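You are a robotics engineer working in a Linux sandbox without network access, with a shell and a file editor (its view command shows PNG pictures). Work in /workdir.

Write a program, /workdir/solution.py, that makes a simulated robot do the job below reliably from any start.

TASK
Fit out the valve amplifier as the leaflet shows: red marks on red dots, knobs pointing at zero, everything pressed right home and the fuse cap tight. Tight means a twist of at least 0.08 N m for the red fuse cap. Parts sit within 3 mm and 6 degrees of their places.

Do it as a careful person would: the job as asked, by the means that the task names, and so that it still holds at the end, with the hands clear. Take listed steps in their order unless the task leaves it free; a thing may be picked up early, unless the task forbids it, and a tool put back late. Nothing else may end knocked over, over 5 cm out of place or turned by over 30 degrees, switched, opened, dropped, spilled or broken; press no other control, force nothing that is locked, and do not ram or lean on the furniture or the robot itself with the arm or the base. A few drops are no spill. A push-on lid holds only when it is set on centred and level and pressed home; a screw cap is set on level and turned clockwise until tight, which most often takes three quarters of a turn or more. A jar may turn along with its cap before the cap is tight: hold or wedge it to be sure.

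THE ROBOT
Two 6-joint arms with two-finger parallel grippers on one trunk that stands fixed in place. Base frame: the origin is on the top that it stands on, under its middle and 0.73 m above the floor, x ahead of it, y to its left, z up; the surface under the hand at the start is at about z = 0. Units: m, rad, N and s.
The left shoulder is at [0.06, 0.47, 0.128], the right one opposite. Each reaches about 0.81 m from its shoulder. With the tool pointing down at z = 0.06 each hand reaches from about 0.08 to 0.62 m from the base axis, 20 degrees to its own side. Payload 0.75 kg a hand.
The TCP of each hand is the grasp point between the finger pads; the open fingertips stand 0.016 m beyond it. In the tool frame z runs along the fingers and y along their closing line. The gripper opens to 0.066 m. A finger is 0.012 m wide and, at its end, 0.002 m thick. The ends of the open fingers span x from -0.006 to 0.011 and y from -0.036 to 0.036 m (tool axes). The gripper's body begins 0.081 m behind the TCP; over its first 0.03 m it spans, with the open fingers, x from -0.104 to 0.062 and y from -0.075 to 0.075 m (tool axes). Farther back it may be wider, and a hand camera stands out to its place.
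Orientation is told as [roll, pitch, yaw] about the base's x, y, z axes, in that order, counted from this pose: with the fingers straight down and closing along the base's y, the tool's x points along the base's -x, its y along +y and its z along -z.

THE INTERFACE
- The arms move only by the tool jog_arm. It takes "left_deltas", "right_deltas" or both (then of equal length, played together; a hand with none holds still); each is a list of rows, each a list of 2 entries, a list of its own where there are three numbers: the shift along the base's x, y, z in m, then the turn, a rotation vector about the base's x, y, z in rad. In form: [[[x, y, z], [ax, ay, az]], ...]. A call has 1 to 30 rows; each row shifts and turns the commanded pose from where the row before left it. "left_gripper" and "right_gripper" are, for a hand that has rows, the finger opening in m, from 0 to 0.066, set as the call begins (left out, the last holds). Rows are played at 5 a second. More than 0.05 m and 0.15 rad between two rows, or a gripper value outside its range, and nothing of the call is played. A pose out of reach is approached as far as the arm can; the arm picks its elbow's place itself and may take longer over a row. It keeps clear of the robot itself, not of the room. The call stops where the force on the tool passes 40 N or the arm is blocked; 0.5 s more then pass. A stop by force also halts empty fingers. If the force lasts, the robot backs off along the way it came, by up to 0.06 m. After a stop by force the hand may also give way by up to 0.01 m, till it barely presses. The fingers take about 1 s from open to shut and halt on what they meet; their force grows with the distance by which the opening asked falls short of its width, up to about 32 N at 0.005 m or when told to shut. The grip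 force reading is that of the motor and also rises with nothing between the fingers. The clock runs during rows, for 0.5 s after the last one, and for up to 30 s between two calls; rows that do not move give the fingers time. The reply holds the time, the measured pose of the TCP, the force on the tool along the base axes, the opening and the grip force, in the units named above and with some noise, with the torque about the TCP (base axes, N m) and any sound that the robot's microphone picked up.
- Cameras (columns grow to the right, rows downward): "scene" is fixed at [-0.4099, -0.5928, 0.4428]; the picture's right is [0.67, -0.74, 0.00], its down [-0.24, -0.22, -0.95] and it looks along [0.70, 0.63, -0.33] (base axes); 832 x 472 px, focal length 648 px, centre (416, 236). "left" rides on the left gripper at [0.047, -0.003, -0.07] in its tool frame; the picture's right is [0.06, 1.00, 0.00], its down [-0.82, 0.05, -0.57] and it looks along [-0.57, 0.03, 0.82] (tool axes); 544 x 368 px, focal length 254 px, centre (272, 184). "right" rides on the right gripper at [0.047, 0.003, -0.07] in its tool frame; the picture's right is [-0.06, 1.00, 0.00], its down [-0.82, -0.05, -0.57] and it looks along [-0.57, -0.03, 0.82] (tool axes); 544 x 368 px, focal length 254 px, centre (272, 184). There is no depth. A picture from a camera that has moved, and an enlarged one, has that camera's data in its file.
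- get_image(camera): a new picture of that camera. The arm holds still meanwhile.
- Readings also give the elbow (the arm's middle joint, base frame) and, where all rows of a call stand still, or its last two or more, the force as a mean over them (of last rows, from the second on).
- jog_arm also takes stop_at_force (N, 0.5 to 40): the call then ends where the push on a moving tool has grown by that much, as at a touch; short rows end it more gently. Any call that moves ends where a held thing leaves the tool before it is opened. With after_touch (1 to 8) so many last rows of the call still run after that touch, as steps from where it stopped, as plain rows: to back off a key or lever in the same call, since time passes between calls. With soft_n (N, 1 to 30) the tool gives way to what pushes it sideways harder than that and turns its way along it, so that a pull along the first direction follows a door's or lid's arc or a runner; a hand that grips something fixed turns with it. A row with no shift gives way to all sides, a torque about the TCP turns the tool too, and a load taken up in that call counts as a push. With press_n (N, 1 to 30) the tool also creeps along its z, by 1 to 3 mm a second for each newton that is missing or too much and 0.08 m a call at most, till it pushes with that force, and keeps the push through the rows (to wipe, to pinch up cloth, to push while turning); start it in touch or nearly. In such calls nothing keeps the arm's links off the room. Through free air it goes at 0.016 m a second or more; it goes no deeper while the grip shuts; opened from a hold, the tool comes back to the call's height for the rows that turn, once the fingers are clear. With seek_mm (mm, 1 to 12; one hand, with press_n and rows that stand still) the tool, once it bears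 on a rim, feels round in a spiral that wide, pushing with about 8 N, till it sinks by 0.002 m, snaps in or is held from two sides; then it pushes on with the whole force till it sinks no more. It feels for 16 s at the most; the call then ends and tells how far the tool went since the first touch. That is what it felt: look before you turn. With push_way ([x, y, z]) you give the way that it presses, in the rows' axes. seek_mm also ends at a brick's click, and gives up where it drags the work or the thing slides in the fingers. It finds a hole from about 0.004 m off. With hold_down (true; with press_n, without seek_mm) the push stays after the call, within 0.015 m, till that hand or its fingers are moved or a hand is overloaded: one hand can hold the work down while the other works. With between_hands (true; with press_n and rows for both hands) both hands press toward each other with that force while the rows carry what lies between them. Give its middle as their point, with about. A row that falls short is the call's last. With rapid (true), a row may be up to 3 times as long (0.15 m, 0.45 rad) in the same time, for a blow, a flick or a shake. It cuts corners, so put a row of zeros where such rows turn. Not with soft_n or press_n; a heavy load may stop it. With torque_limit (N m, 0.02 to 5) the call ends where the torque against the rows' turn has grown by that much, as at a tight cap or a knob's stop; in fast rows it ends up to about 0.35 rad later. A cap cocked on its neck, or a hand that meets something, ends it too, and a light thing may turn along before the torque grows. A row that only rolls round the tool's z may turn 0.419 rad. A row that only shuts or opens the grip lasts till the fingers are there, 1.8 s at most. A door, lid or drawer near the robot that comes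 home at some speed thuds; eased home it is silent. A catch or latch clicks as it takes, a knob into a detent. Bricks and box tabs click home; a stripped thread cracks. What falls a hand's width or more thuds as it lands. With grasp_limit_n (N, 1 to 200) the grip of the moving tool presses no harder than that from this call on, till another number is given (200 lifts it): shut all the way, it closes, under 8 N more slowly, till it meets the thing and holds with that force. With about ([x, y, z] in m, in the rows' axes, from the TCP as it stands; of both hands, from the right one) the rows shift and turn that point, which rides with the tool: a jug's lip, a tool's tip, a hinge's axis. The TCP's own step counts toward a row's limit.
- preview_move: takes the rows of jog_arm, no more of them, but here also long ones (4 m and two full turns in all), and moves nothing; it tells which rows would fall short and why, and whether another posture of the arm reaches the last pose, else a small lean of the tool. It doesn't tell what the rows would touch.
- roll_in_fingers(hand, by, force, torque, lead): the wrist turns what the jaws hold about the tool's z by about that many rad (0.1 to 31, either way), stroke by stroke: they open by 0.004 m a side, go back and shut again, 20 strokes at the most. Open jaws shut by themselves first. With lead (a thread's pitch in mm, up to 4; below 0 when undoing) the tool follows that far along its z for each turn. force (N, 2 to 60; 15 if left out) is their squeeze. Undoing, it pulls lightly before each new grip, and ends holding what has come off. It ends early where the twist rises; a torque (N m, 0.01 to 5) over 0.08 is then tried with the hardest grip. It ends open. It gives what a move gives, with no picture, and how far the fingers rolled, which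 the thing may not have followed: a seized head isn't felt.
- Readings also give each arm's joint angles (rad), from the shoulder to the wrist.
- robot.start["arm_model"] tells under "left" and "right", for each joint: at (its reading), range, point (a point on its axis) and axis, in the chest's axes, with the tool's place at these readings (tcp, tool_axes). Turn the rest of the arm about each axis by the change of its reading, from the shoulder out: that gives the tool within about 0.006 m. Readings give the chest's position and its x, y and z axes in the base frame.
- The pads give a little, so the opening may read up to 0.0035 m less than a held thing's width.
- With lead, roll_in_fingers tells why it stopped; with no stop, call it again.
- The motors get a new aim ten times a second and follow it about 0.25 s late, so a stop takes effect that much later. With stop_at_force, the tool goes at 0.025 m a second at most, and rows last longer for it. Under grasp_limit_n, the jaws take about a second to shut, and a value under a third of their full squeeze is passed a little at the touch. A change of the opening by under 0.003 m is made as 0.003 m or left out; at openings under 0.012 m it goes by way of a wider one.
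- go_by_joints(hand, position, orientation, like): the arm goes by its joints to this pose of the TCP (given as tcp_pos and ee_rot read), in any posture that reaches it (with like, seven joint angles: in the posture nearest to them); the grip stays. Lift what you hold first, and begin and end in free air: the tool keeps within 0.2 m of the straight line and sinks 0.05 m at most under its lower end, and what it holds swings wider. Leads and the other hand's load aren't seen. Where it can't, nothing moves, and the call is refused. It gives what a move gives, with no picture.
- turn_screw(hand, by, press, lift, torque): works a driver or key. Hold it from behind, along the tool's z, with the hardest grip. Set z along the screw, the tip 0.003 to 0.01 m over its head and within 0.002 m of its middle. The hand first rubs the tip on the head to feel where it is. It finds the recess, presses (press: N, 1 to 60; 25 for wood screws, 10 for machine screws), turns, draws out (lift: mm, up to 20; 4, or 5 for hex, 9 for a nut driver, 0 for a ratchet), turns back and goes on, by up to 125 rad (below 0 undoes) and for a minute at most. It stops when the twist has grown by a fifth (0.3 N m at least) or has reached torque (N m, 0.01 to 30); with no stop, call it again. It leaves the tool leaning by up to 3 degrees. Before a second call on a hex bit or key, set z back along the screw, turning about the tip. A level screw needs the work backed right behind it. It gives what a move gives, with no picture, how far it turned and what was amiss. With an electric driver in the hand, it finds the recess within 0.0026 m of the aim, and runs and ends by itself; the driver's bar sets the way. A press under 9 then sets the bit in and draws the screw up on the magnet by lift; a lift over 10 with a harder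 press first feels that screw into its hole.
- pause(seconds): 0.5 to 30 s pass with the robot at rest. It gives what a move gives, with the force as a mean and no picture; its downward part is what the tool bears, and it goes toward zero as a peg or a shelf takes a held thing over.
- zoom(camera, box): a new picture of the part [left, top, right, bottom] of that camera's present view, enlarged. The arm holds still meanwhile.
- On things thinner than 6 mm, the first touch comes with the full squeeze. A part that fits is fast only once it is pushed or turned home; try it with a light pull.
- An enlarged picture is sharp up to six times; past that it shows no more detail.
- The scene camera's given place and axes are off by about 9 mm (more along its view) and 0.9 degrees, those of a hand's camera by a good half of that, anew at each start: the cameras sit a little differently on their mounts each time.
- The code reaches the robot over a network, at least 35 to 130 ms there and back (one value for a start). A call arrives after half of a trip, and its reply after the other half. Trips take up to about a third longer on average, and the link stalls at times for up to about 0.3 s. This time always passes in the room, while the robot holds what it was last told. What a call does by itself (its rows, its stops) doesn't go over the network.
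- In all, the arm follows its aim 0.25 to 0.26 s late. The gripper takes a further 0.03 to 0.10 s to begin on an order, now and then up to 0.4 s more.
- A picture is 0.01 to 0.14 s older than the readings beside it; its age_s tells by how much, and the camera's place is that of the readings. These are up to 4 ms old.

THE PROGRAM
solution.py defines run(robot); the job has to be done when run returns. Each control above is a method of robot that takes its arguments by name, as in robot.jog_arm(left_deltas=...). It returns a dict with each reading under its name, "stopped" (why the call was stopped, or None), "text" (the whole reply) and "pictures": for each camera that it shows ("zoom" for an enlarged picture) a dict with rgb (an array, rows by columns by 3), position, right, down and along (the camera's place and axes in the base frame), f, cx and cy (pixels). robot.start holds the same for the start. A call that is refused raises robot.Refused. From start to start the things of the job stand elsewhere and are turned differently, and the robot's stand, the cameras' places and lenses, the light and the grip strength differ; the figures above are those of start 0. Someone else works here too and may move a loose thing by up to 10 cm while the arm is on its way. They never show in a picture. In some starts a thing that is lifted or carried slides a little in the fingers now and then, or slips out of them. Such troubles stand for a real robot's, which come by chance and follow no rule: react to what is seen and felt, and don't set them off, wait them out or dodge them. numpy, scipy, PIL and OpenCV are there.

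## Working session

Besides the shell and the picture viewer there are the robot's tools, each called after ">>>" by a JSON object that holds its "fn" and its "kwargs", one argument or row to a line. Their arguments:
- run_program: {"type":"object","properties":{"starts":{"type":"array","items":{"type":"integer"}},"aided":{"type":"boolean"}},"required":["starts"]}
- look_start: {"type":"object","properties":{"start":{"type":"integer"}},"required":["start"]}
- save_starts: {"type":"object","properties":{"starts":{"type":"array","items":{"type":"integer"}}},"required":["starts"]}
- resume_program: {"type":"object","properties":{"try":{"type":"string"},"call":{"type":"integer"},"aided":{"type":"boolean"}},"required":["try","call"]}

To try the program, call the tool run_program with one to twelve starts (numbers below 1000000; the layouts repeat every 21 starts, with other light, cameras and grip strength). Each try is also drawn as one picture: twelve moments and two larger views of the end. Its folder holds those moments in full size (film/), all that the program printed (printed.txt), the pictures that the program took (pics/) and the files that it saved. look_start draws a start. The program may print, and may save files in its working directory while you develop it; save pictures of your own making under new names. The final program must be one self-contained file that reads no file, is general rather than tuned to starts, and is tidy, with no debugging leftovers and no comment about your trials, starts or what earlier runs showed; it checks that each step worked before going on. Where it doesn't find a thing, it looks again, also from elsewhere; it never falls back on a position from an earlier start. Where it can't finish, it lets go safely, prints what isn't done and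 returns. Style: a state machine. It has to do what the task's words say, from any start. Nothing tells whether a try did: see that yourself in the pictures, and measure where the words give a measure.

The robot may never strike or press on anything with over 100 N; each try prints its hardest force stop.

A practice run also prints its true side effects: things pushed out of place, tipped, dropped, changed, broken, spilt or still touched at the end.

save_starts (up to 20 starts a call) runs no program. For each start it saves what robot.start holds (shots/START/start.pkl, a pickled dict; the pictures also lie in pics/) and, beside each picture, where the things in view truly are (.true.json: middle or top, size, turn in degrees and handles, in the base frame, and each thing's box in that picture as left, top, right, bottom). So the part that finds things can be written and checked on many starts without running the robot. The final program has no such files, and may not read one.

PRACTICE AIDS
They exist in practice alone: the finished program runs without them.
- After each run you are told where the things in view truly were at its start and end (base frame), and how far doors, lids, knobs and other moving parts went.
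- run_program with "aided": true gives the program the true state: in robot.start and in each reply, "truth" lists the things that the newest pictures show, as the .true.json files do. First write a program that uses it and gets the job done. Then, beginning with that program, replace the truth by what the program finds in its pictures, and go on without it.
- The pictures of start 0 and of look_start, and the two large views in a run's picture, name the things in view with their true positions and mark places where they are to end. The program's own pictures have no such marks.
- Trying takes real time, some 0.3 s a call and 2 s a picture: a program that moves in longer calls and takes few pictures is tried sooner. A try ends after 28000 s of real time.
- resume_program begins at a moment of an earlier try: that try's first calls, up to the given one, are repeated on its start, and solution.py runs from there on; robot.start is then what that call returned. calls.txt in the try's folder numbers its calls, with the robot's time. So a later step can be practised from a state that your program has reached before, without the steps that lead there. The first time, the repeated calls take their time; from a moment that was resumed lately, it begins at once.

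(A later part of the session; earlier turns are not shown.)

View /workdir/v/a.png

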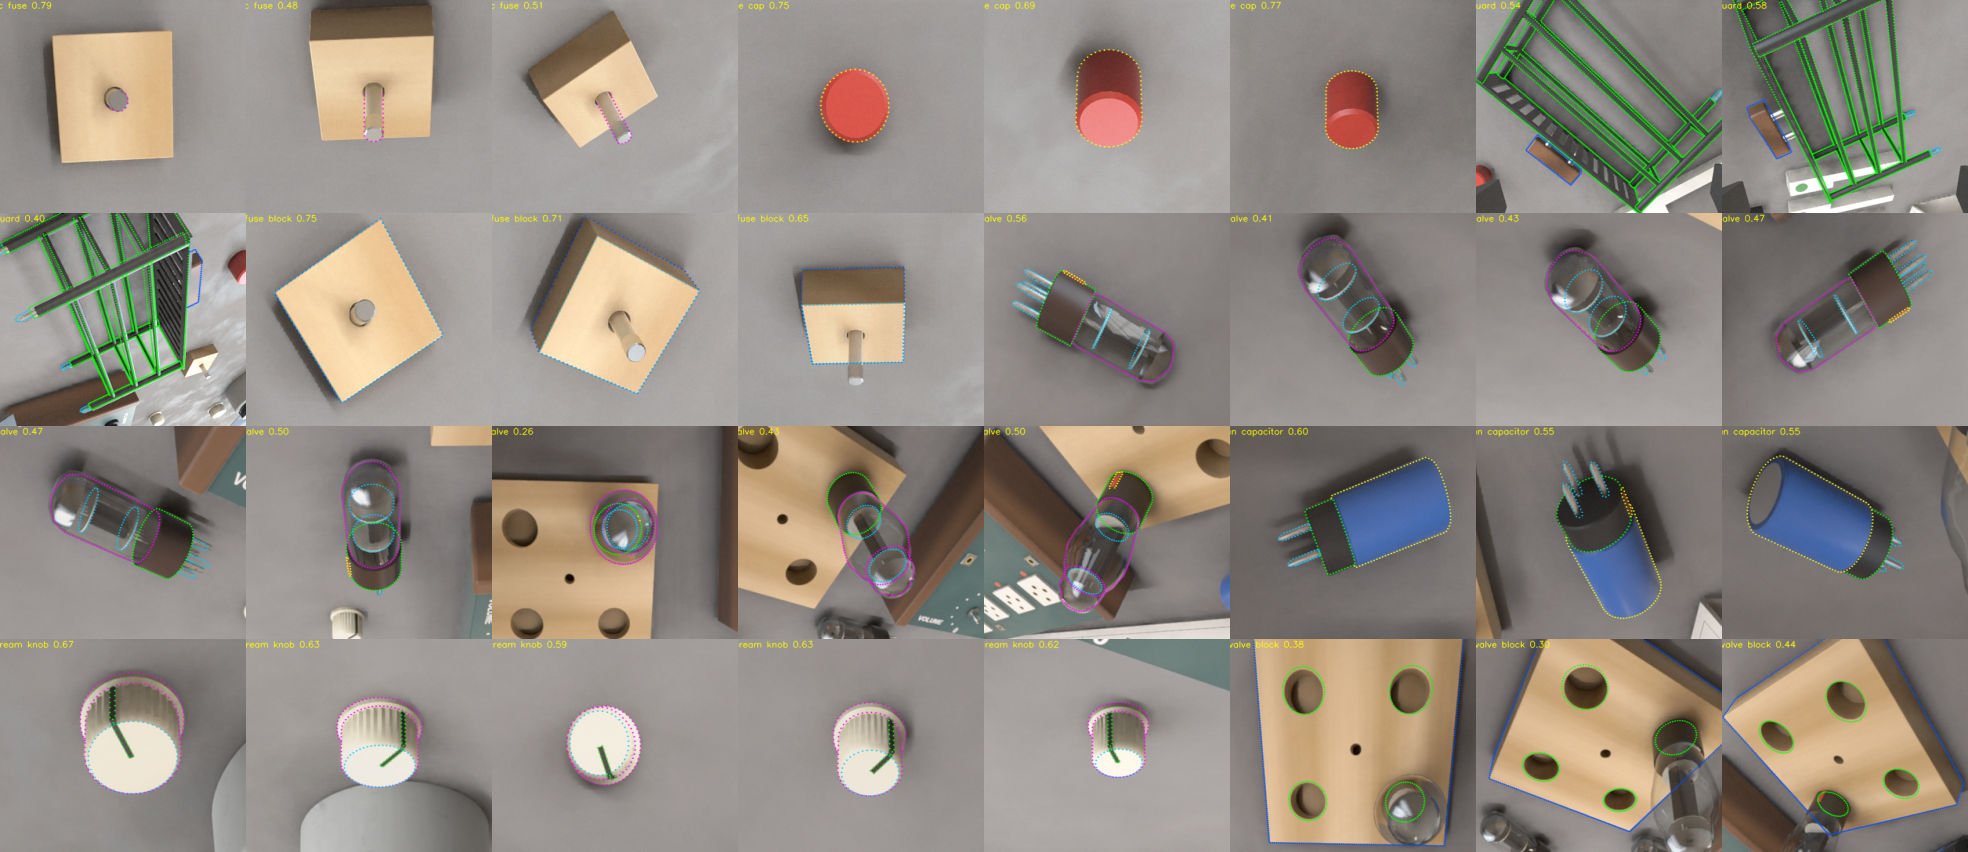

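```bash
cd /workdir && ls -la && wc -l src/*.py && cat build.py
```

```text
total 112
drwxr-xr-x 10 agent agent  4096 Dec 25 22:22 .
drwxr-xr-x 22 root  root   4096 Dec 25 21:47 ..
drwxr-xr-x  2 agent agent  4096 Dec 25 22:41 __pycache__
-rw-r--r--  1 agent agent   237 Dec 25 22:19 build.py
-rw-r--r--  1 agent agent 56232 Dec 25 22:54 core.py
drwxr-xr-x  3 agent agent  4096 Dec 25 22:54 exp
-rw-r--r--  1 agent agent   663 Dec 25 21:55 mont.py
drwxr-xr-x  2 agent agent  4096 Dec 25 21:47 pics
drwxr-xr-x 20 agent agent  4096 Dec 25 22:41 runs
drwxr-xr-x 42 agent agent  4096 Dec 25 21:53 shots
-rw-r--r--  1 agent agent  1929 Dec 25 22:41 solution.py
drwxr-xr-x  2 agent agent  4096 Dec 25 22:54 src
drwxr-xr-x  3 agent agent  4096 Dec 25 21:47 start0
drwxr-xr-x  2 agent agent  4096 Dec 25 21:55 v
   20 src/00_head.py
  100 src/10_geometry.py
   59 src/20_kinematics.py
  195 src/30_arm.py
  143 src/40_space.py
   81 src/50_view.py
  147 src/52_chassis.py
  114 src/54_shapes.py
  144 src/56_fitting.py
   65 src/60_looking.py
  101 src/70_cell.py
 1169 total
import glob,sys
src='\n\n'.join(open(f).read() for f in sorted(glob.glob('/workdir/src/*.py')))
open('/workdir/core.py','w').write(src)
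if len(sys.argv)>1: open('/workdir/solution.py','w').write(src)
print(len(src.splitlines()),'lines')
```

```bash
cd /workdir && cat src/00_head.py src/10_geometry.py src/20_kinematics.py src/30_arm.py
```

```text
"""Fits out the valve amplifier: valves, capacitor, fuse, fuse cap, knobs and guard.

Units are m, rad, N and s unless a name or a comment says otherwise. A pose is a 4 x 4 matrix.
"""
import itertools
from dataclasses import dataclass, field

import cv2
import numpy as np
from scipy.optimize import least_squares
from scipy.spatial import ConvexHull
from scipy.spatial.transform import Rotation

MM = 0.001
DEG = np.pi / 180
UP = np.array([0.0, 0.0, 1.0])


class Setback(Exception):
    """A step did not work; the message says how that showed."""
# ------------------------------------------------------------------------------------------------
# Geometry
# ------------------------------------------------------------------------------------------------

def shift(vector):
    """The pose(s) that move by a vector."""
    vector = np.asarray(vector, float)
    pose = np.zeros(vector.shape[:-1] + (4, 4)) + np.eye(4)
    pose[..., :3, 3] = vector
    return pose


def turn(axis, angle):
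    """The pose(s) that turn about the axis 'x', 'y' or 'z'."""
    angle = np.asarray(angle, float)
    i, j = {"x": (1, 2), "y": (2, 0), "z": (0, 1)}[axis]
    pose = np.zeros(angle.shape + (4, 4)) + np.eye(4)
    pose[..., i, i] = pose[..., j, j] = np.cos(angle)
    pose[..., j, i] = np.sin(angle)
    pose[..., i, j] = -np.sin(angle)
    return pose


def motion(vector):
    """The pose for six numbers: a shift, then a rotation vector."""
    pose = shift(vector[:3])
    pose[:3, :3] = cv2.Rodrigues(np.array(vector[3:6], float))[0]
    return pose


def rotation_vector(pose):
    return Rotation.from_matrix(pose[..., :3, :3]).as_rotvec()


def numbers(pose):
    """The six numbers of a pose; undoes motion()."""
    return np.concatenate([pose[..., :3, 3], rotation_vector(pose)], -1)


def inverse(pose):
    return np.linalg.inv(pose)


def moved(pose, points):
    """Points (n x 3) given in the frame of the pose(s), told in the frame outside."""
    return np.asarray(points, float) @ np.swapaxes(pose[..., :3, :3], -1, -2) + pose[..., None, :3, 3]


def place(pose, point=(0, 0, 0)):
    """One point given in the frame of the pose(s), told in the frame outside."""
    return pose[..., :3, :3] @ np.asarray(point, float) + pose[..., :3, 3]


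def on_table(x, y, yaw, z=0.0):
    return shift([x, y, z]) @ turn("z", yaw)


def heading(pose):
    """The direction of a pose's x axis, seen from above."""
    return np.arctan2(pose[..., 1, 0], pose[..., 0, 0])


def lean(pose):
    """The angle between a pose's z axis and the upright."""
    return np.arccos(np.clip(pose[..., 2, 2], -1, 1))


def wrapped(angle):
    return (angle + np.pi) % (2 * np.pi) - np.pi


def length(vectors):
    return np.linalg.norm(vectors, axis=-1)


def unit(vectors):
    return vectors / (length(vectors)[..., None] + 1e-12)


def grid(*axes):
    """All combinations of the values, one array for each list of values."""
    return [values.ravel() for values in np.meshgrid(*axes, indexing="ij")]


def circle(count):
    return np.arange(count) * 2 * np.pi / count


def between(first, last, count):
    """Poses from the first to the last along a straight line, both included."""
    share = np.linspace(0, 1, count)[:, None]
    poses = shift(place(first) + share * (place(last) - place(first)))
    swing = rotation_vector(last @ inverse(first))
    poses[:, :3, :3] = Rotation.from_rotvec(share * swing).as_matrix() @ first[:3, :3]
    return poses


def pointing(azimuth, tilt, roll):
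    """Tool orientation(s): the fingers lean from straight down toward the azimuth, then roll."""
    return turn("z", azimuth) @ turn("y", np.pi - np.asarray(tilt)) @ turn("z", roll)
# ------------------------------------------------------------------------------------------------
# Kinematics of one arm. The six joints: waist, shoulder, elbow, forearm roll, wrist, tool roll.
# ------------------------------------------------------------------------------------------------

SIDES = {"left": 1, "right": -1}
SHOULDER = np.array([0.06, 0.47, 0.128])
UPPER_ARM = np.array([0.0596, 0.0, 0.3])
FOREARM = 0.3
HAND = 0.1998
# The ranges that are used: short of the stops, of the robot's body and of the singular postures.
JOINT_LOW = np.array([-1.33, -1.2, 0.5, -3.02, 0.15, -3.02])
JOINT_HIGH = np.array([1.33, 1.2, 2.9, 3.02, 2.16, 3.02])


def shoulder_of(side):
    return SHOULDER * [1, side, 1]


def link_poses(side, joints):
    """The frames after each of the six joints, and the tool's."""
    joints = np.moveaxis(np.asarray(joints, float), -1, 0)
    waist = shift(shoulder_of(side)) @ turn("z", joints[0])
    upper_arm = waist @ turn("y", joints[1])
    elbow = upper_arm @ shift(UPPER_ARM) @ turn("y", joints[2])
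    forearm = elbow @ shift(UP * FOREARM) @ turn("z", joints[3])
    wrist = forearm @ turn("y", joints[4])
    hand = wrist @ turn("z", joints[5])
    return waist, upper_arm, elbow, forearm, wrist, hand, hand @ shift(UP * HAND)


def tool_pose(side, joints):
    return link_poses(side, joints)[-1]


def solve_joints(side, tool, bend=1):
    """The joints for tool pose(s), NaN where out of reach; bend is the sign of the wrist's angle."""
    wrist = place(tool, -UP * HAND) - shoulder_of(side)
    waist = np.arctan2(wrist[..., 1], wrist[..., 0])
    upper, crook = length(UPPER_ARM), np.arctan2(UPPER_ARM[0], UPPER_ARM[2])
    cosine = (length(wrist) ** 2 - upper ** 2 - FOREARM ** 2) / (2 * upper * FOREARM)
    fold = np.arccos(np.clip(cosine, -1, 1))
    shoulder = (np.arctan2(length(wrist[..., :2]), wrist[..., 2]) - crook
                - np.arctan2(FOREARM * np.sin(fold), upper + FOREARM * np.cos(fold)))
    rest = turn("y", -shoulder - fold - crook) @ turn("z", -waist) @ tool
    joints = np.stack([waist, shoulder, fold + crook,
                       np.arctan2(bend * rest[..., 1, 2], bend * rest[..., 0, 2]),
                       bend * lean(rest),
                       np.arctan2(bend * rest[..., 2, 1], -bend * rest[..., 2, 0])], -1)
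    return np.where(np.abs(cosine)[..., None] <= 1, joints, np.nan)


def jacobian(side, joints, point):
    """How a point on the hand moves (rows 0 to 2) and turns (rows 3 to 5) with each joint."""
    frames = link_poses(side, joints)
    columns = []
    for frame, index in zip(frames, (2, 1, 1, 2, 1, 2)):
        axis = frame[..., :3, index]
        columns.append(np.concatenate([np.cross(axis, point - place(frame)), axis], -1))
    return np.stack(columns, -1)
# ------------------------------------------------------------------------------------------------
# One arm with its gripper and camera. The joints are soft and stick, so every move leads the
# motors' aim by the sag and the friction, and exact moves are corrected on the readings.
# ------------------------------------------------------------------------------------------------

WIDE_OPEN = 0.066
STICKING = np.array([4.0, 9.0, 7.5, 3.0, 3.5, 5.0]) * 1e-3
SAG_PER_LEVER = np.array([[0, 25, 0, 0, 0, 0], [0, 32, 37, 0, 0, 0], [0, 0, 0, 88, 60, 0]]) * 1e-3
ROW_SHIFT, ROW_TURN, ROWS_PER_CALL = 0.046, 0.138, 30
STILL_ROW = [[0.0, 0.0, 0.0], [0.0, 0.0, 0.0]]


def camera_pose(picture):
    left, _, right = np.linalg.svd(np.array([picture[key] for key in ("right", "down", "along")]).T)
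    pose = shift(picture["position"])
    pose[:3, :3] = left @ right
    return pose


class Link:
    """The robot's controls, with the newest readings."""

    def __init__(self, robot):
        self.robot = robot
        self.readings = robot.start

    def call(self, control, **arguments):
        try:
            reply = getattr(self.robot, control)(**arguments)
        except self.robot.Refused as refusal:
            raise Setback(f"{control} was refused: {refusal}") from refusal
        if "left_tcp_pos" in reply:
            self.readings = reply
        return reply


class Arm:
    def __init__(self, link, name):
        self.link, self.name, self.side = link, name, SIDES[name]
        self.offsets = np.zeros(6)
        self.lead = np.zeros(6)
        self.gap = WIDE_OPEN
        picture = link.robot.start["pictures"][name]
        self.mount = self.given_mount = inverse(self.read_pose()) @ camera_pose(picture)
        self.size = np.array(picture["rgb"].shape[1::-1])
        self.focal = picture["f"]

    # Readings

    def reading(self, key):
        return np.array(self.link.readings[f"{self.name}_{key}"], float)

    def read_pose(self):
        pose = shift(self.reading("tcp_pos"))
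        pose[:3, :3] = Rotation.from_euler("xyz", self.reading("ee_rot")).as_matrix()
        return pose @ turn("y", np.pi)

    def read_joints(self):
        """The motors' angles; the tool's pose gives them with more digits than their own reading."""
        rough = self.reading("joint angles")[[0, 1, 3, 4, 5, 6]] * [-self.side, 1, 1, -self.side, 1, -self.side]
        fine = solve_joints(self.side, self.read_pose(), 1 if rough[4] >= 0 else -1)
        return fine if np.all(np.abs(fine - rough) < 0.01) else rough

    @property
    def joints(self):
        return self.read_joints() + self.offsets

    @property
    def tool(self):
        return tool_pose(self.side, self.joints)

    @property
    def opening(self):
        return float(self.reading("opening"))

    # Reach

    def solve(self, tools, margin=0.0):
        """The joints for tool pose(s), NaN where out of reach or within the margin of a limit."""
        joints = solve_joints(self.side, tools)
        return np.where(self.leeway(joints)[..., None] >= margin, joints, np.nan)

    def leeway(self, joints):
        motors = joints - self.offsets
        return np.minimum(motors - JOINT_LOW, JOINT_HIGH - motors).min(-1)

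    def within_range(self, joints):
        return np.clip(joints, JOINT_LOW + self.offsets + 0.1, JOINT_HIGH + self.offsets - 0.1)

    # Motion

    def sag(self, joints):
        frames = link_poses(self.side, joints)
        masses = place(frames[2]), place(frames[3]), place(frames[5], UP * HAND / 2)
        return -sum(per_lever * jacobian(self.side, joints, point)[..., 2, :]
                    for per_lever, point in zip(SAG_PER_LEVER, masses))

    def aim_for(self, joints, lead):
        return tool_pose(self.side, joints - self.offsets - self.sag(joints) + lead)

    def plan_rows(self, path, pace):
        """Rows that run through the joint path, easing in and out, and the aim's lead at their end."""
        path = np.vstack([self.joints, path])
        steps = np.maximum(1, np.ceil(np.abs(np.diff(path, axis=0)).max(1) / 0.02)).astype(int)
        dense = np.vstack([np.linspace(a, b, n, endpoint=False) for a, b, n in zip(path, path[1:], steps)]
                          + [path[-1]])
        leads = [self.lead]
        for step in np.diff(dense, axis=0):
            leads.append(np.clip(leads[-1] + 4 * step, -STICKING, STICKING))
        aims = self.aim_for(dense, np.array(leads))
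        effort = np.maximum(length(np.diff(place(aims), axis=0)) / ROW_SHIFT,
                            length(rotation_vector(aims[1:] @ inverse(aims[:-1]))) / ROW_TURN)
        effort = np.maximum(effort, np.abs(np.diff(dense, axis=0)).max(1) / 0.25)
        progress = np.concatenate([[0], np.cumsum(effort + 1e-9)])
        speeds = np.ones(int(progress[-1] / pace + 2.0))
        speeds[[0, -1]] = 0.5
        marks = np.concatenate([[0], np.cumsum(speeds)]) * progress[-1] / speeds.sum()
        table = np.hstack([dense, leads])
        samples = np.array([np.interp(marks, progress, column) for column in table.T]).T
        return self.rows_through(self.aim_for(samples[:, :6], samples[:, 6:])), leads[-1]

    @staticmethod
    def rows_through(aims):
        shifts = np.diff(place(aims), axis=0)
        turns = rotation_vector(aims[1:] @ inverse(aims[:-1]))
        return [[a.tolist(), b.tolist()] for a, b in zip(shifts, turns)]

    def jog(self, rows, gap=None, **options):
        if gap is not None:
            self.gap = float(np.clip(gap, 0, WIDE_OPEN))
            options[f"{self.name}_gripper"] = self.gap
        return self.link.call("jog_arm", **{f"{self.name}_deltas": rows}, **options)

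    def can_follow(self, path):
        """Whether the robot's own check lets the whole path through."""
        rows, _ = self.plan_rows(path, 1.0)
        merged = []
        for chunk in np.array_split(np.array(rows), min(len(rows), ROWS_PER_CALL)):
            swing = np.eye(4)
            for vector in chunk[:, 1]:
                swing = motion([0, 0, 0, *vector]) @ swing
            merged.append([chunk[:, 0].sum(0).tolist(), rotation_vector(swing).tolist()])
        reply = self.link.call("preview_move", **{f"{self.name}_deltas": merged})
        return "fall short" not in reply["text"]

    def follow(self, path, pace=1.0, gap=None):
        """Runs through a joint path; a stop or a row that falls short is a setback."""
        rows, self.lead = self.plan_rows(path, pace)
        for first in range(0, len(rows), ROWS_PER_CALL):
            reply = self.jog(rows[first:first + ROWS_PER_CALL], gap)
            if reply["stopped"] or "out of reach" in reply["text"]:
                self.lead = np.zeros(6)
                raise Setback(f"the {self.name} arm was held up: {reply['stopped'] or 'out of reach'}")

    def settle(self, goal, onward, point=(0, 0, 0), tolerance=0.9 * MM, tries=4):
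        """Brings a point of the tool's frame to where the goal joints put it.

        Each try backs off a little and comes in again the way that the tool is to go on, so the
        joints stick alike each time and the error that was read can be taken off.
        """
        target = tool_pose(self.side, goal)
        way = np.linalg.solve(jacobian(self.side, goal, place(target)), [*onward, 0, 0, 0])
        lead = np.where(way < 0, -1, 1) * STICKING
        for attempt in range(tries):
            miss = place(self.tool, point) - place(target, point)
            miss -= 0.6 * onward * (miss @ onward)
            if length(miss) < tolerance and attempt > 0:
                return
            start = self.aim_for(self.joints, self.lead)
            aims = self.aim_for(goal, lead * (1 - 3 * np.array([[1], [1], [0.6], [0.3], [0.1], [0]])))
            self.jog(self.rows_through(np.concatenate([between(start, aims[0], 3)[:-1], aims])))
            self.lead = lead

    def set_gap(self, gap, **options):
        return self.jog([STILL_ROW] * 2, gap, **options)

    # Camera

    def look(self, points=None, margin=0.0):
        """A picture, enlarged round the points if there are any."""
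        if points is None:
            return View(self.link.call("get_image", camera=self.name)["pictures"][self.name], self)
        local = moved(inverse(self.tool @ self.mount), points)
        depth = np.maximum(local[:, 2:], 0.02)
        pixels = self.size / 2 + self.focal * local[:, :2] / depth
        room = self.focal * margin / depth
        low = np.clip((pixels - room).min(0), 0, self.size)
        high = np.clip((pixels + room).max(0), 0, self.size)
        share = np.clip(((high - low) / self.size).max(), 1 / 5, 1)
        if share > 0.9:
            return self.look()
        half = self.size * share / 2
        middle = np.clip((low + high) / 2, half, self.size - half)
        box = np.round([*(middle - half), *(middle + half)]).astype(int).tolist()
        return View(self.link.call("zoom", camera=self.name, box=box)["pictures"]["zoom"], self)
```

```bash
cd /workdir && cat src/40_space.py src/50_view.py src/52_chassis.py
```

```text
# ------------------------------------------------------------------------------------------------
# Free space. The robot is a set of balls, everything else a set of boxes and cylinders.
# ------------------------------------------------------------------------------------------------

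# Balls as x, y, z and radius in the tool's frame; a finger's y counts from its pad.
FINGER_BALLS = MM * np.array([
    [-3, 2, 13, 3], [4, 2, 13, 3], [-4, 3, 4, 4], [6, 3, 4, 4], [-4, 5, -7, 5], [10, 5, -7, 5],
    [-5, 7, -20, 7], [14, 7, -20, 7], [-7, 9, -35, 9], [20, 9, -35, 9],
    [-10, 11, -52, 11], [27, 11, -52, 11], [-8, 13, -70, 14], [16, 13, -70, 14]])
HAND_BALLS = MM * np.array(
    [[x, y, -99, 22] for x in (-7, 9) for y in (-58, -30, 0, 30, 58)]
    + [[51, 0, -73, 12], [35, 0, -80, 12], [-45, 0, -115, 22], [-82, -14, -123, 27], [-82, 14, -123, 27],
       [0, 0, -135, 36], [0, 0, -170, 36], [0, 0, -205, 42]])
FOREARM_BALLS = MM * np.array([[0, 0, z, 38] for z in (0, 50, 100, 150, 200, 250)])
UPPER_ARM_BALLS = MM * np.array([[0, 0, z, 40] for z in (150, 220, 290)])


@dataclass
class Solid:
    """A box about the middle of its pose or, if round, a cylinder along its z."""
    pose: np.ndarray
    half: tuple
    round: bool = False

    def distance(self, points):
        local = np.abs((points - place(self.pose)) @ self.pose[:3, :3])
        if self.round:
            excess = np.stack([np.hypot(local[..., 0], local[..., 1]) - self.half[0],
                               local[..., 2] - self.half[2]], -1)
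        else:
            excess = local - self.half
        return length(np.maximum(excess, 0)) + np.minimum(excess.max(-1), 0)

    def at(self, pose):
        return Solid(pose @ self.pose, self.half, self.round)


def box(low, high):
    low, high = np.array(low, float), np.array(high, float)
    return Solid(shift((low + high) / 2), tuple((high - low) / 2))


def cylinder(radius, bottom, top, x=0.0, y=0.0):
    return Solid(shift([x, y, (bottom + top) / 2]), (radius, radius, (top - bottom) / 2), True)


def rod(start, end, radius):
    way = np.subtract(end, start)
    pose = shift(start) @ turn("z", np.arctan2(way[1], way[0])) @ turn("y", np.arctan2(length(way[:2]), way[2]))
    return cylinder(radius, 0, length(way)).at(pose)


TABLE = box([-2, -2, -1], [2, 2, 0])
ROBOT_BODY = [cylinder(0.055, 0, 0.09), rod([0, 0, 0.05], [-0.22, 0, 0.75], 0.035),
              *(cylinder(0.10, 0, 0.17, *shoulder_of(side)[:2]) for side in SIDES.values())]
WORK_LIMITS = [box([0.70, -2, 0], [2, 2, 2]), box([-2, 0.62, 0], [2, 2, 2])]


def gripper_balls(gap):
    finger = FINGER_BALLS + [0, gap / 2, 0, 0]
    return np.vstack([finger, finger * [1, -1, 1, 1], HAND_BALLS])


def placed_balls(poses, balls):
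    return moved(poses, balls[:, :3]), balls[:, 3]


def clearance(centres, radii, solids):
    """The least distance between balls (... x n x 3) and solids."""
    least = np.full(centres.shape[:-2], np.inf)
    flat = centres.reshape(-1, *centres.shape[-2:])
    if not len(flat):
        return least
    low, high = flat.min(0), flat.max(0)
    middles, reach = (low + high) / 2, length(high - low) / 2 + radii + 0.05
    for solid in solids:
        near = solid.distance(middles) < reach
        if near.any():
            least = np.minimum(least, (solid.distance(centres[..., near, :]) - radii[near]).min(-1))
    return np.minimum(least, 0.05)


def arm_clearance(arm, joints, solids, gap, load=None):
    """The least distance of an arm, and of the balls of its load, from the solids."""
    frames = link_poses(arm.side, joints)
    balls = gripper_balls(gap) if load is None else np.vstack([gripper_balls(gap), load])
    groups = [placed_balls(frames[6], balls), placed_balls(frames[2], FOREARM_BALLS)]
    centres, radii = zip(*groups)
    return clearance(np.concatenate(centres, -2), np.concatenate(radii), solids)


def arm_solids(arm):
    """An arm as an obstacle for the other one."""
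    frames = link_poses(arm.side, arm.joints)
    hand = [box([-0.03, -0.08, -0.125], [0.035, 0.08, -0.07]), box([-0.11, -0.04, -0.155], [0, 0.04, -0.095]),
            box([0.02, -0.015, -0.09], [0.065, 0.015, -0.06]), cylinder(0.045, -0.24, -0.11),
            box([-0.02, -arm.gap / 2 - 0.022, -0.07], [0.037, arm.gap / 2 + 0.022, -0.025]),
            box([-0.01, -arm.gap / 2 - 0.012, -0.025], [0.02, arm.gap / 2 + 0.012, 0.016])]
    return ([solid.at(frames[6]) for solid in hand]
            + [rod(place(frames[1]), place(frames[2]), 0.07), rod(place(frames[2]), place(frames[3]), 0.045)])


def sampled(path, step=0.03):
    legs = [np.linspace(a, b, int(np.abs(b - a).max() / step) + 2) for a, b in zip(path, path[1:])]
    return np.vstack(legs)


def travel(first, last):
    """A measure of the time between two postures."""
    return length((last - first) * [1.5, 1.5, 1.2, 0.7, 0.8, 0.6])


def drawn_in(joints, share):
    """The posture with the wrist drawn up and toward the shoulder, the hand leaning as before."""
    change = share * (np.array([-0.45, 1.5]) - joints[1:3])
    return joints + [0, change[0], change[1], 0, -change.sum() * np.cos(joints[3]), 0]


def routes(arm, goal, solids, gap, load=None, margin=0.02):
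    """Yields free joint paths from where the arm is to the goal, the short ones first."""
    start = arm.joints
    ends = arm_clearance(arm, np.array([start, goal]), solids, gap, load)

    def free(path):
        joints = sampled([start, *path])
        needed = np.minimum(margin, np.minimum(ends[0] - 1.5 * MM + 0.04 * travel(start, joints),
                                               ends[1] - 1.5 * MM + 0.04 * travel(goal, joints)))
        return all(np.all(arm_clearance(arm, joints[::step], solids, gap, load) >= needed[::step])
                   for step in (6, 1))

    middle = (start + goal) / 2
    options = [[]] + [[drawn_in(middle, share)] for share in (0.3, 0.6, 1.0)]
    options += [[drawn_in(start, a), drawn_in(goal, b)] for a in (0.2, 0.5, 1.0) for b in (0.2, 0.5, 1.0)]
    random = np.random.default_rng(0)
    spread = np.array([0.3, 0.2, 0.25, 0.6, 0.4, 0.8])
    detours = [[drawn_in(start, random.uniform(0, 0.8)),
                drawn_in(middle, random.uniform(0.5, 1.1)) + random.normal(size=6) * spread,
                drawn_in(goal, random.uniform(0, 0.8))] for _ in range(120)]
    for group in (options, detours):
        paths = [np.array([*arm.within_range(np.reshape(option, (-1, 6))), goal]) for option in group]
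        for path in sorted(paths, key=lambda path: travel(np.vstack([start, path[:-1]]), path).sum()):
            if free(path):
                yield path
# ------------------------------------------------------------------------------------------------
# Pictures
# ------------------------------------------------------------------------------------------------

# The corners of a finger as x, y (from its pad) and z in the tool's frame.
FINGER_OUTLINE = MM * np.array([
    [x, y, z] for z, xs, ys in ((17, (-7, 8), (-2, 4)), (-10, (-10, 17), (-1, 12)), (-55, (-20, 38), (0, 22)))
    for x in xs for y in ys])


class View:
    """A hand camera's picture and the pose of that camera."""

    def __init__(self, picture, arm):
        self.rgb = picture["rgb"].astype(np.float32)
        self.focal = picture["f"]
        self.centre = np.array([picture["cx"], picture["cy"]]) - 0.5
        self.size = np.array(self.rgb.shape[1::-1])
        self.arm, self.motors, self.opening = arm, arm.read_joints(), arm.opening
        self.tool = arm.tool
        self.pose = self.tool @ arm.mount
        self.free = self.beside_fingers(arm.mount)
        self.inner = cv2.erode(self.free, np.ones((7, 7), np.uint8), borderValue=0)
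        self.smoothed = {}

    def beside_fingers(self, mount):
        mask = np.ones(self.rgb.shape[:2], np.uint8)
        for side in (1, -1):
            corners = (FINGER_OUTLINE + [0, self.opening / 2, 0]) * [1, side, 1]
            pixels = np.clip(self.project(corners, mount), -2e4, 2e4)
            cv2.fillConvexPoly(mask, cv2.convexHull(np.round(pixels).astype(np.int32)), 0)
        return mask

    def project(self, points, pose=None):
        """Where points lie in the picture; the pose, if given, is the camera's in their frame."""
        pose = self.pose if pose is None else pose
        local = (np.asarray(points) - place(pose)) @ pose[:3, :3]
        return self.centre + self.focal * local[..., :2] / np.maximum(local[..., 2:], 1e-3)

    def rays(self, pixels):
        flat = (np.asarray(pixels, float) - self.centre) / self.focal
        return np.concatenate([flat, np.ones_like(flat[..., :1])], -1) @ self.pose[:3, :3].T

    def on_level(self, pixels, height):
        """The points at a height that lie behind the pixels."""
        rays = self.rays(pixels)
        return place(self.pose) + rays * (height - self.pose[2, 3]) / np.minimum(rays[..., 2:], -1e-3)

    def shows(self, pixels):
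        return sample(self.free, pixels, cv2.INTER_NEAREST) > 0

    def shows_well(self, pixels):
        return sample(self.inner, pixels, cv2.INTER_NEAREST) > 0

    def logs(self, blur):
        """The logarithms of the colours, blurred by about so many pixels."""
        level = round(2 * np.log2(max(blur, 0.6)))
        if level not in self.smoothed:
            self.smoothed[level] = np.log(cv2.GaussianBlur(self.rgb, (0, 0), 2 ** (level / 2)) + 12)
        return self.smoothed[level]


def sample(image, pixels, method=cv2.INTER_LINEAR):
    """The image's values at the pixels (... x 2), zero outside it."""
    flat = np.asarray(pixels, np.float32).reshape(-1, 2)
    count = len(flat)
    padded = np.zeros((count // 1024 + 1, 1024, 2), np.float32)
    padded.reshape(-1, 2)[:count] = np.clip(flat, -10, 1e4)
    values = cv2.remap(image, padded, None, method).reshape(-1, *image.shape[2:])[:count]
    return values.reshape(np.shape(pixels)[:-1] + image.shape[2:])


def plane(xs, ys, z):
    """The points of a level raster, rows by columns."""
    x, y = np.meshgrid(xs, ys)
    return np.stack([x, y, np.full_like(x, z)], -1)


def peak_offset(before, at, after):
    """Where between its neighbours a sampled peak lies."""
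    return np.clip(0.5 * (before - after) / np.minimum(before - 2 * at + after, -1e-9), -1, 1)
# ------------------------------------------------------------------------------------------------
# The chassis. Its frame lies on the table under its middle, x along it and y toward its back.
# ------------------------------------------------------------------------------------------------

PLATE = 0.048
SOCKET_TOP = PLATE + 3 * MM
VALVE_SOCKETS = MM * np.array([[-104, 26], [-56, 26], [-4, 26]])
CAPACITOR_SOCKET = MM * np.array([56, 38])
VALVE_PINS = MM * np.array([[0, 9.75], [-8, 0], [8, 0], [0, -6.5]])
CAPACITOR_PINS = MM * np.array([[-7, 4], [7, 4], [0, -8.5]])
JACKS = MM * np.array([[-130, 54], [-130, -2], [24, 54], [24, -2]])
SHAFTS = MM * np.array([[-80, -46], [-10, -46]])
FUSE_HOLDER = MM * np.array([112, -41])
CHASSIS_SOLIDS = [box([-0.152, -0.077, 0], [0.152, 0.077, PLATE + 3 * MM]),
                  box([0.08, 0.0, 0], [0.14, 0.07, 0.096])]
CHASSIS_CORNERS = np.array([[x, y, PLATE] for x in (-0.14, 0.13) for y in (-0.075, 0.07)])

# Round marks on the plate: radius, half width of the patch in quarter radii, weights of R, G and B.
SPOT_KINDS = {"hole": (1.9 * MM, 7, (-1, 0, 0)), "red": (2.6 * MM, 6, (1, -1, 0)),
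              "jack": (2.2 * MM, 5, (-1, 0, 0)), "dot": (0.9 * MM, 8, (1, 0, 0)),
              "socket": (17 * MM, 6, (1, 0, 0))}
SPOTS = ([("hole", (*(socket + pin), SOCKET_TOP)) for socket in VALVE_SOCKETS for pin in VALVE_PINS]
         + [("hole", (*(CAPACITOR_SOCKET + pin), SOCKET_TOP)) for pin in CAPACITOR_PINS]
         + [("red", (x, y - 20 * MM, PLATE)) for x, y in (*VALVE_SOCKETS, CAPACITOR_SOCKET)]
         + [("jack", (x, y, PLATE + MM)) for x, y in JACKS]
         + [("dot", (x + 21 * MM * np.cos(angle), y + 21 * MM * np.sin(angle), PLATE))
            for x, y in SHAFTS for angle in DEG * (240 - 30 * np.arange(10))])
SPOT_PLACES = np.array([point for _, point in SPOTS])


def find_spot(view, channel, camera, kind, point, reach):
    """The pixel of a round mark within reach of the point, or None."""
    radius, half, _ = SPOT_KINDS[kind]
    step = radius / 4
    count = int(reach / step) + half + 1
    steps = np.arange(-count, count + 1) * step
    pixels = view.project(plane(steps, steps, 0.0) + point, camera)
    if not view.shows(pixels[count, count]):
        return None
    patch = sample(channel, pixels)
    rows, columns = np.mgrid[-half:half + 1, -half:half + 1]
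    disc = cv2.GaussianBlur(np.clip(4.5 - np.hypot(rows, columns), 0, 1).astype(np.float32), (0, 0), 1.0)
    likeness = cv2.matchTemplate(patch, disc, cv2.TM_CCOEFF_NORMED)
    contrast = cv2.matchTemplate(patch, disc, cv2.TM_CCOEFF) / (disc.var() * disc.size)
    inner = np.where(contrast > 12, likeness, 0)[1:-1, 1:-1]
    row, column = np.add(np.unravel_index(inner.argmax(), inner.shape), 1)
    if inner.max() < 0.72:
        return None
    offset = np.array([column + peak_offset(*likeness[row, column - 1:column + 2]),
                       row + peak_offset(*likeness[row - 1:row + 2, column])]) + half - count
    return view.project(point + np.append(offset * step, 0), camera)


def fit_chassis(view, chassis, points, pixels, noise, doubt):
    """Fits the chassis to the pixels; doubt is how far it may seem off the table or tilted."""
    seen_from = inverse(chassis) @ view.pose
    centre = shift(points.mean(0))

    def correction(x):
        return centre @ motion(x) @ inverse(centre)

    def misses(x):
        errors = (view.project(moved(correction(x), points), seen_from) - pixels) / noise
        errors /= (1 + (errors ** 2).sum(1, keepdims=True) / 4) ** 0.35
        pose = chassis @ correction(x)
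        return np.concatenate([errors.ravel(), [place(pose, place(centre))[2] - centre[2, 3]] / doubt[:1],
                               pose[:2, 2] / doubt[1]])

    chassis = chassis @ correction(least_squares(misses, np.zeros(6), x_scale=0.01, method="lm").x)
    return chassis, length(view.project(moved(chassis, points)) - pixels)


def track_chassis(view, chassis, doubt, reaches=(4 * MM, 2 * MM, 1 * MM)):
    """The chassis pose near the given one that the marks show, and which marks were seen."""
    channels = {kind: view.rgb @ np.float32(weights) for kind, (_, _, weights) in SPOT_KINDS.items()}
    pixel_size = length(place(view.pose) - place(chassis, UP * PLATE)) / view.focal
    noise = max(0.3, 0.15 * MM / pixel_size)
    for reach in reaches:
        camera = inverse(chassis) @ view.pose
        found = [(index, find_spot(view, channels[kind], camera, kind, SPOT_PLACES[index], reach))
                 for index, (kind, _) in enumerate(SPOTS)]
        found = [(index, pixel) for index, pixel in found if pixel is not None]
        if len(found) < 4:
            return chassis, np.array([], int)
        indices, pixels = map(np.array, zip(*found))
        chassis, errors = fit_chassis(view, chassis, SPOT_PLACES[indices], pixels,
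                                      max(noise, reach / pixel_size / 5), np.array(doubt))
    return chassis, indices[errors < 3 * noise]


def chassis_pattern(cell):
    """How green, and how white, the chassis looks from above."""
    points = plane(np.arange(-0.165, 0.165, cell), np.arange(-0.09, 0.09, cell), 0.0)[..., :2]

    def patch(middle, half):
        return (np.abs(points - middle) < half).all(-1)

    white = np.any([patch(socket, 17 * MM) for socket in (*VALVE_SOCKETS, CAPACITOR_SOCKET)], 0)
    green = patch([0, 0], [0.14, 0.075]) & ~white & ~patch([0.11, 0.035], [0.028, 0.035])
    return np.float32(np.stack([green, white], -1)), points[0, 0]


def guess_chassis(view, scales):
    """Rough chassis poses, the likeliest first."""
    cell = 4 * MM
    pattern, corner = chassis_pattern(cell)
    smooth = cv2.GaussianBlur(view.rgb, (0, 0), max(0.5, view.focal * cell / view.pose[2, 3] / 2))
    red, green, blue = np.moveaxis(smooth + 8, -1, 0)
    greenness = np.clip((np.minimum(green, blue) / red - 1.1) / 0.25, 0, 1)
    whiteness = np.clip(smooth.min(-1) / np.median(smooth[view.free > 0]) - 1.2, 0, 0.8)
    looks = np.float32(np.stack([greenness, whiteness], -1) * view.free[..., None])
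    cells = np.arange(-100, 100)
    guesses = []
    for yaw, scale in itertools.product(circle(90), scales):
        frame = on_table(0.36, 0, yaw, PLATE)
        points = moved(frame, plane(cells * cell * scale, cells * cell * scale, 0.0))
        _, score, _, at = cv2.minMaxLoc(cv2.matchTemplate(sample(looks, view.project(points)), pattern,
                                                          cv2.TM_CCOEFF_NORMED))
        guesses.append((score, yaw, scale, place(frame, [*(((cells[0] + np.array(at)) * cell - corner) * scale), 0])))
    chosen = []
    for score, yaw, scale, middle in sorted(guesses, key=lambda guess: -guess[0])[:40]:
        if all(abs(wrapped(yaw - heading(other))) > 7 * DEG for other in chosen):
            middle = place(view.pose) + (middle - place(view.pose)) / scale
            chosen.append(shift(middle - UP * PLATE) @ turn("z", yaw))
    return chosen[:3] + [chosen[0] @ turn("z", np.pi)]


def onto_sockets(view, chassis, doubt):
    """Draws a rough pose onto the white sockets, as far as they are still bare."""
    red = cv2.GaussianBlur(view.rgb[..., 0], (0, 0), 3 * MM * view.focal / length(place(view.pose) - place(chassis)))
    points = np.array([[x, y, SOCKET_TOP] for x, y in (*VALVE_SOCKETS, CAPACITOR_SOCKET)])
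    found = [(point, find_spot(view, red, inverse(chassis) @ view.pose, "socket", point, 14 * MM)) for point in points]
    found = [(point, pixel) for point, pixel in found if pixel is not None]
    if len(found) < 3:
        return chassis
    return fit_chassis(view, chassis, *map(np.array, zip(*found)), 1.5, np.array(doubt))[0]


def search_chassis(view, doubt, scales=(1.0,)):
    """The chassis anywhere in the picture: its pose and the marks that were seen."""
    best = None, []
    for guess in guess_chassis(view, scales):
        result = track_chassis(view, onto_sockets(view, guess, doubt), doubt, (5 * MM, 5 * MM, 3 * MM, 2 * MM, MM))
        best = max(best, result, key=lambda entry: len(entry[1]))
        if len(best[1]) >= 24:
            break
    return best
```

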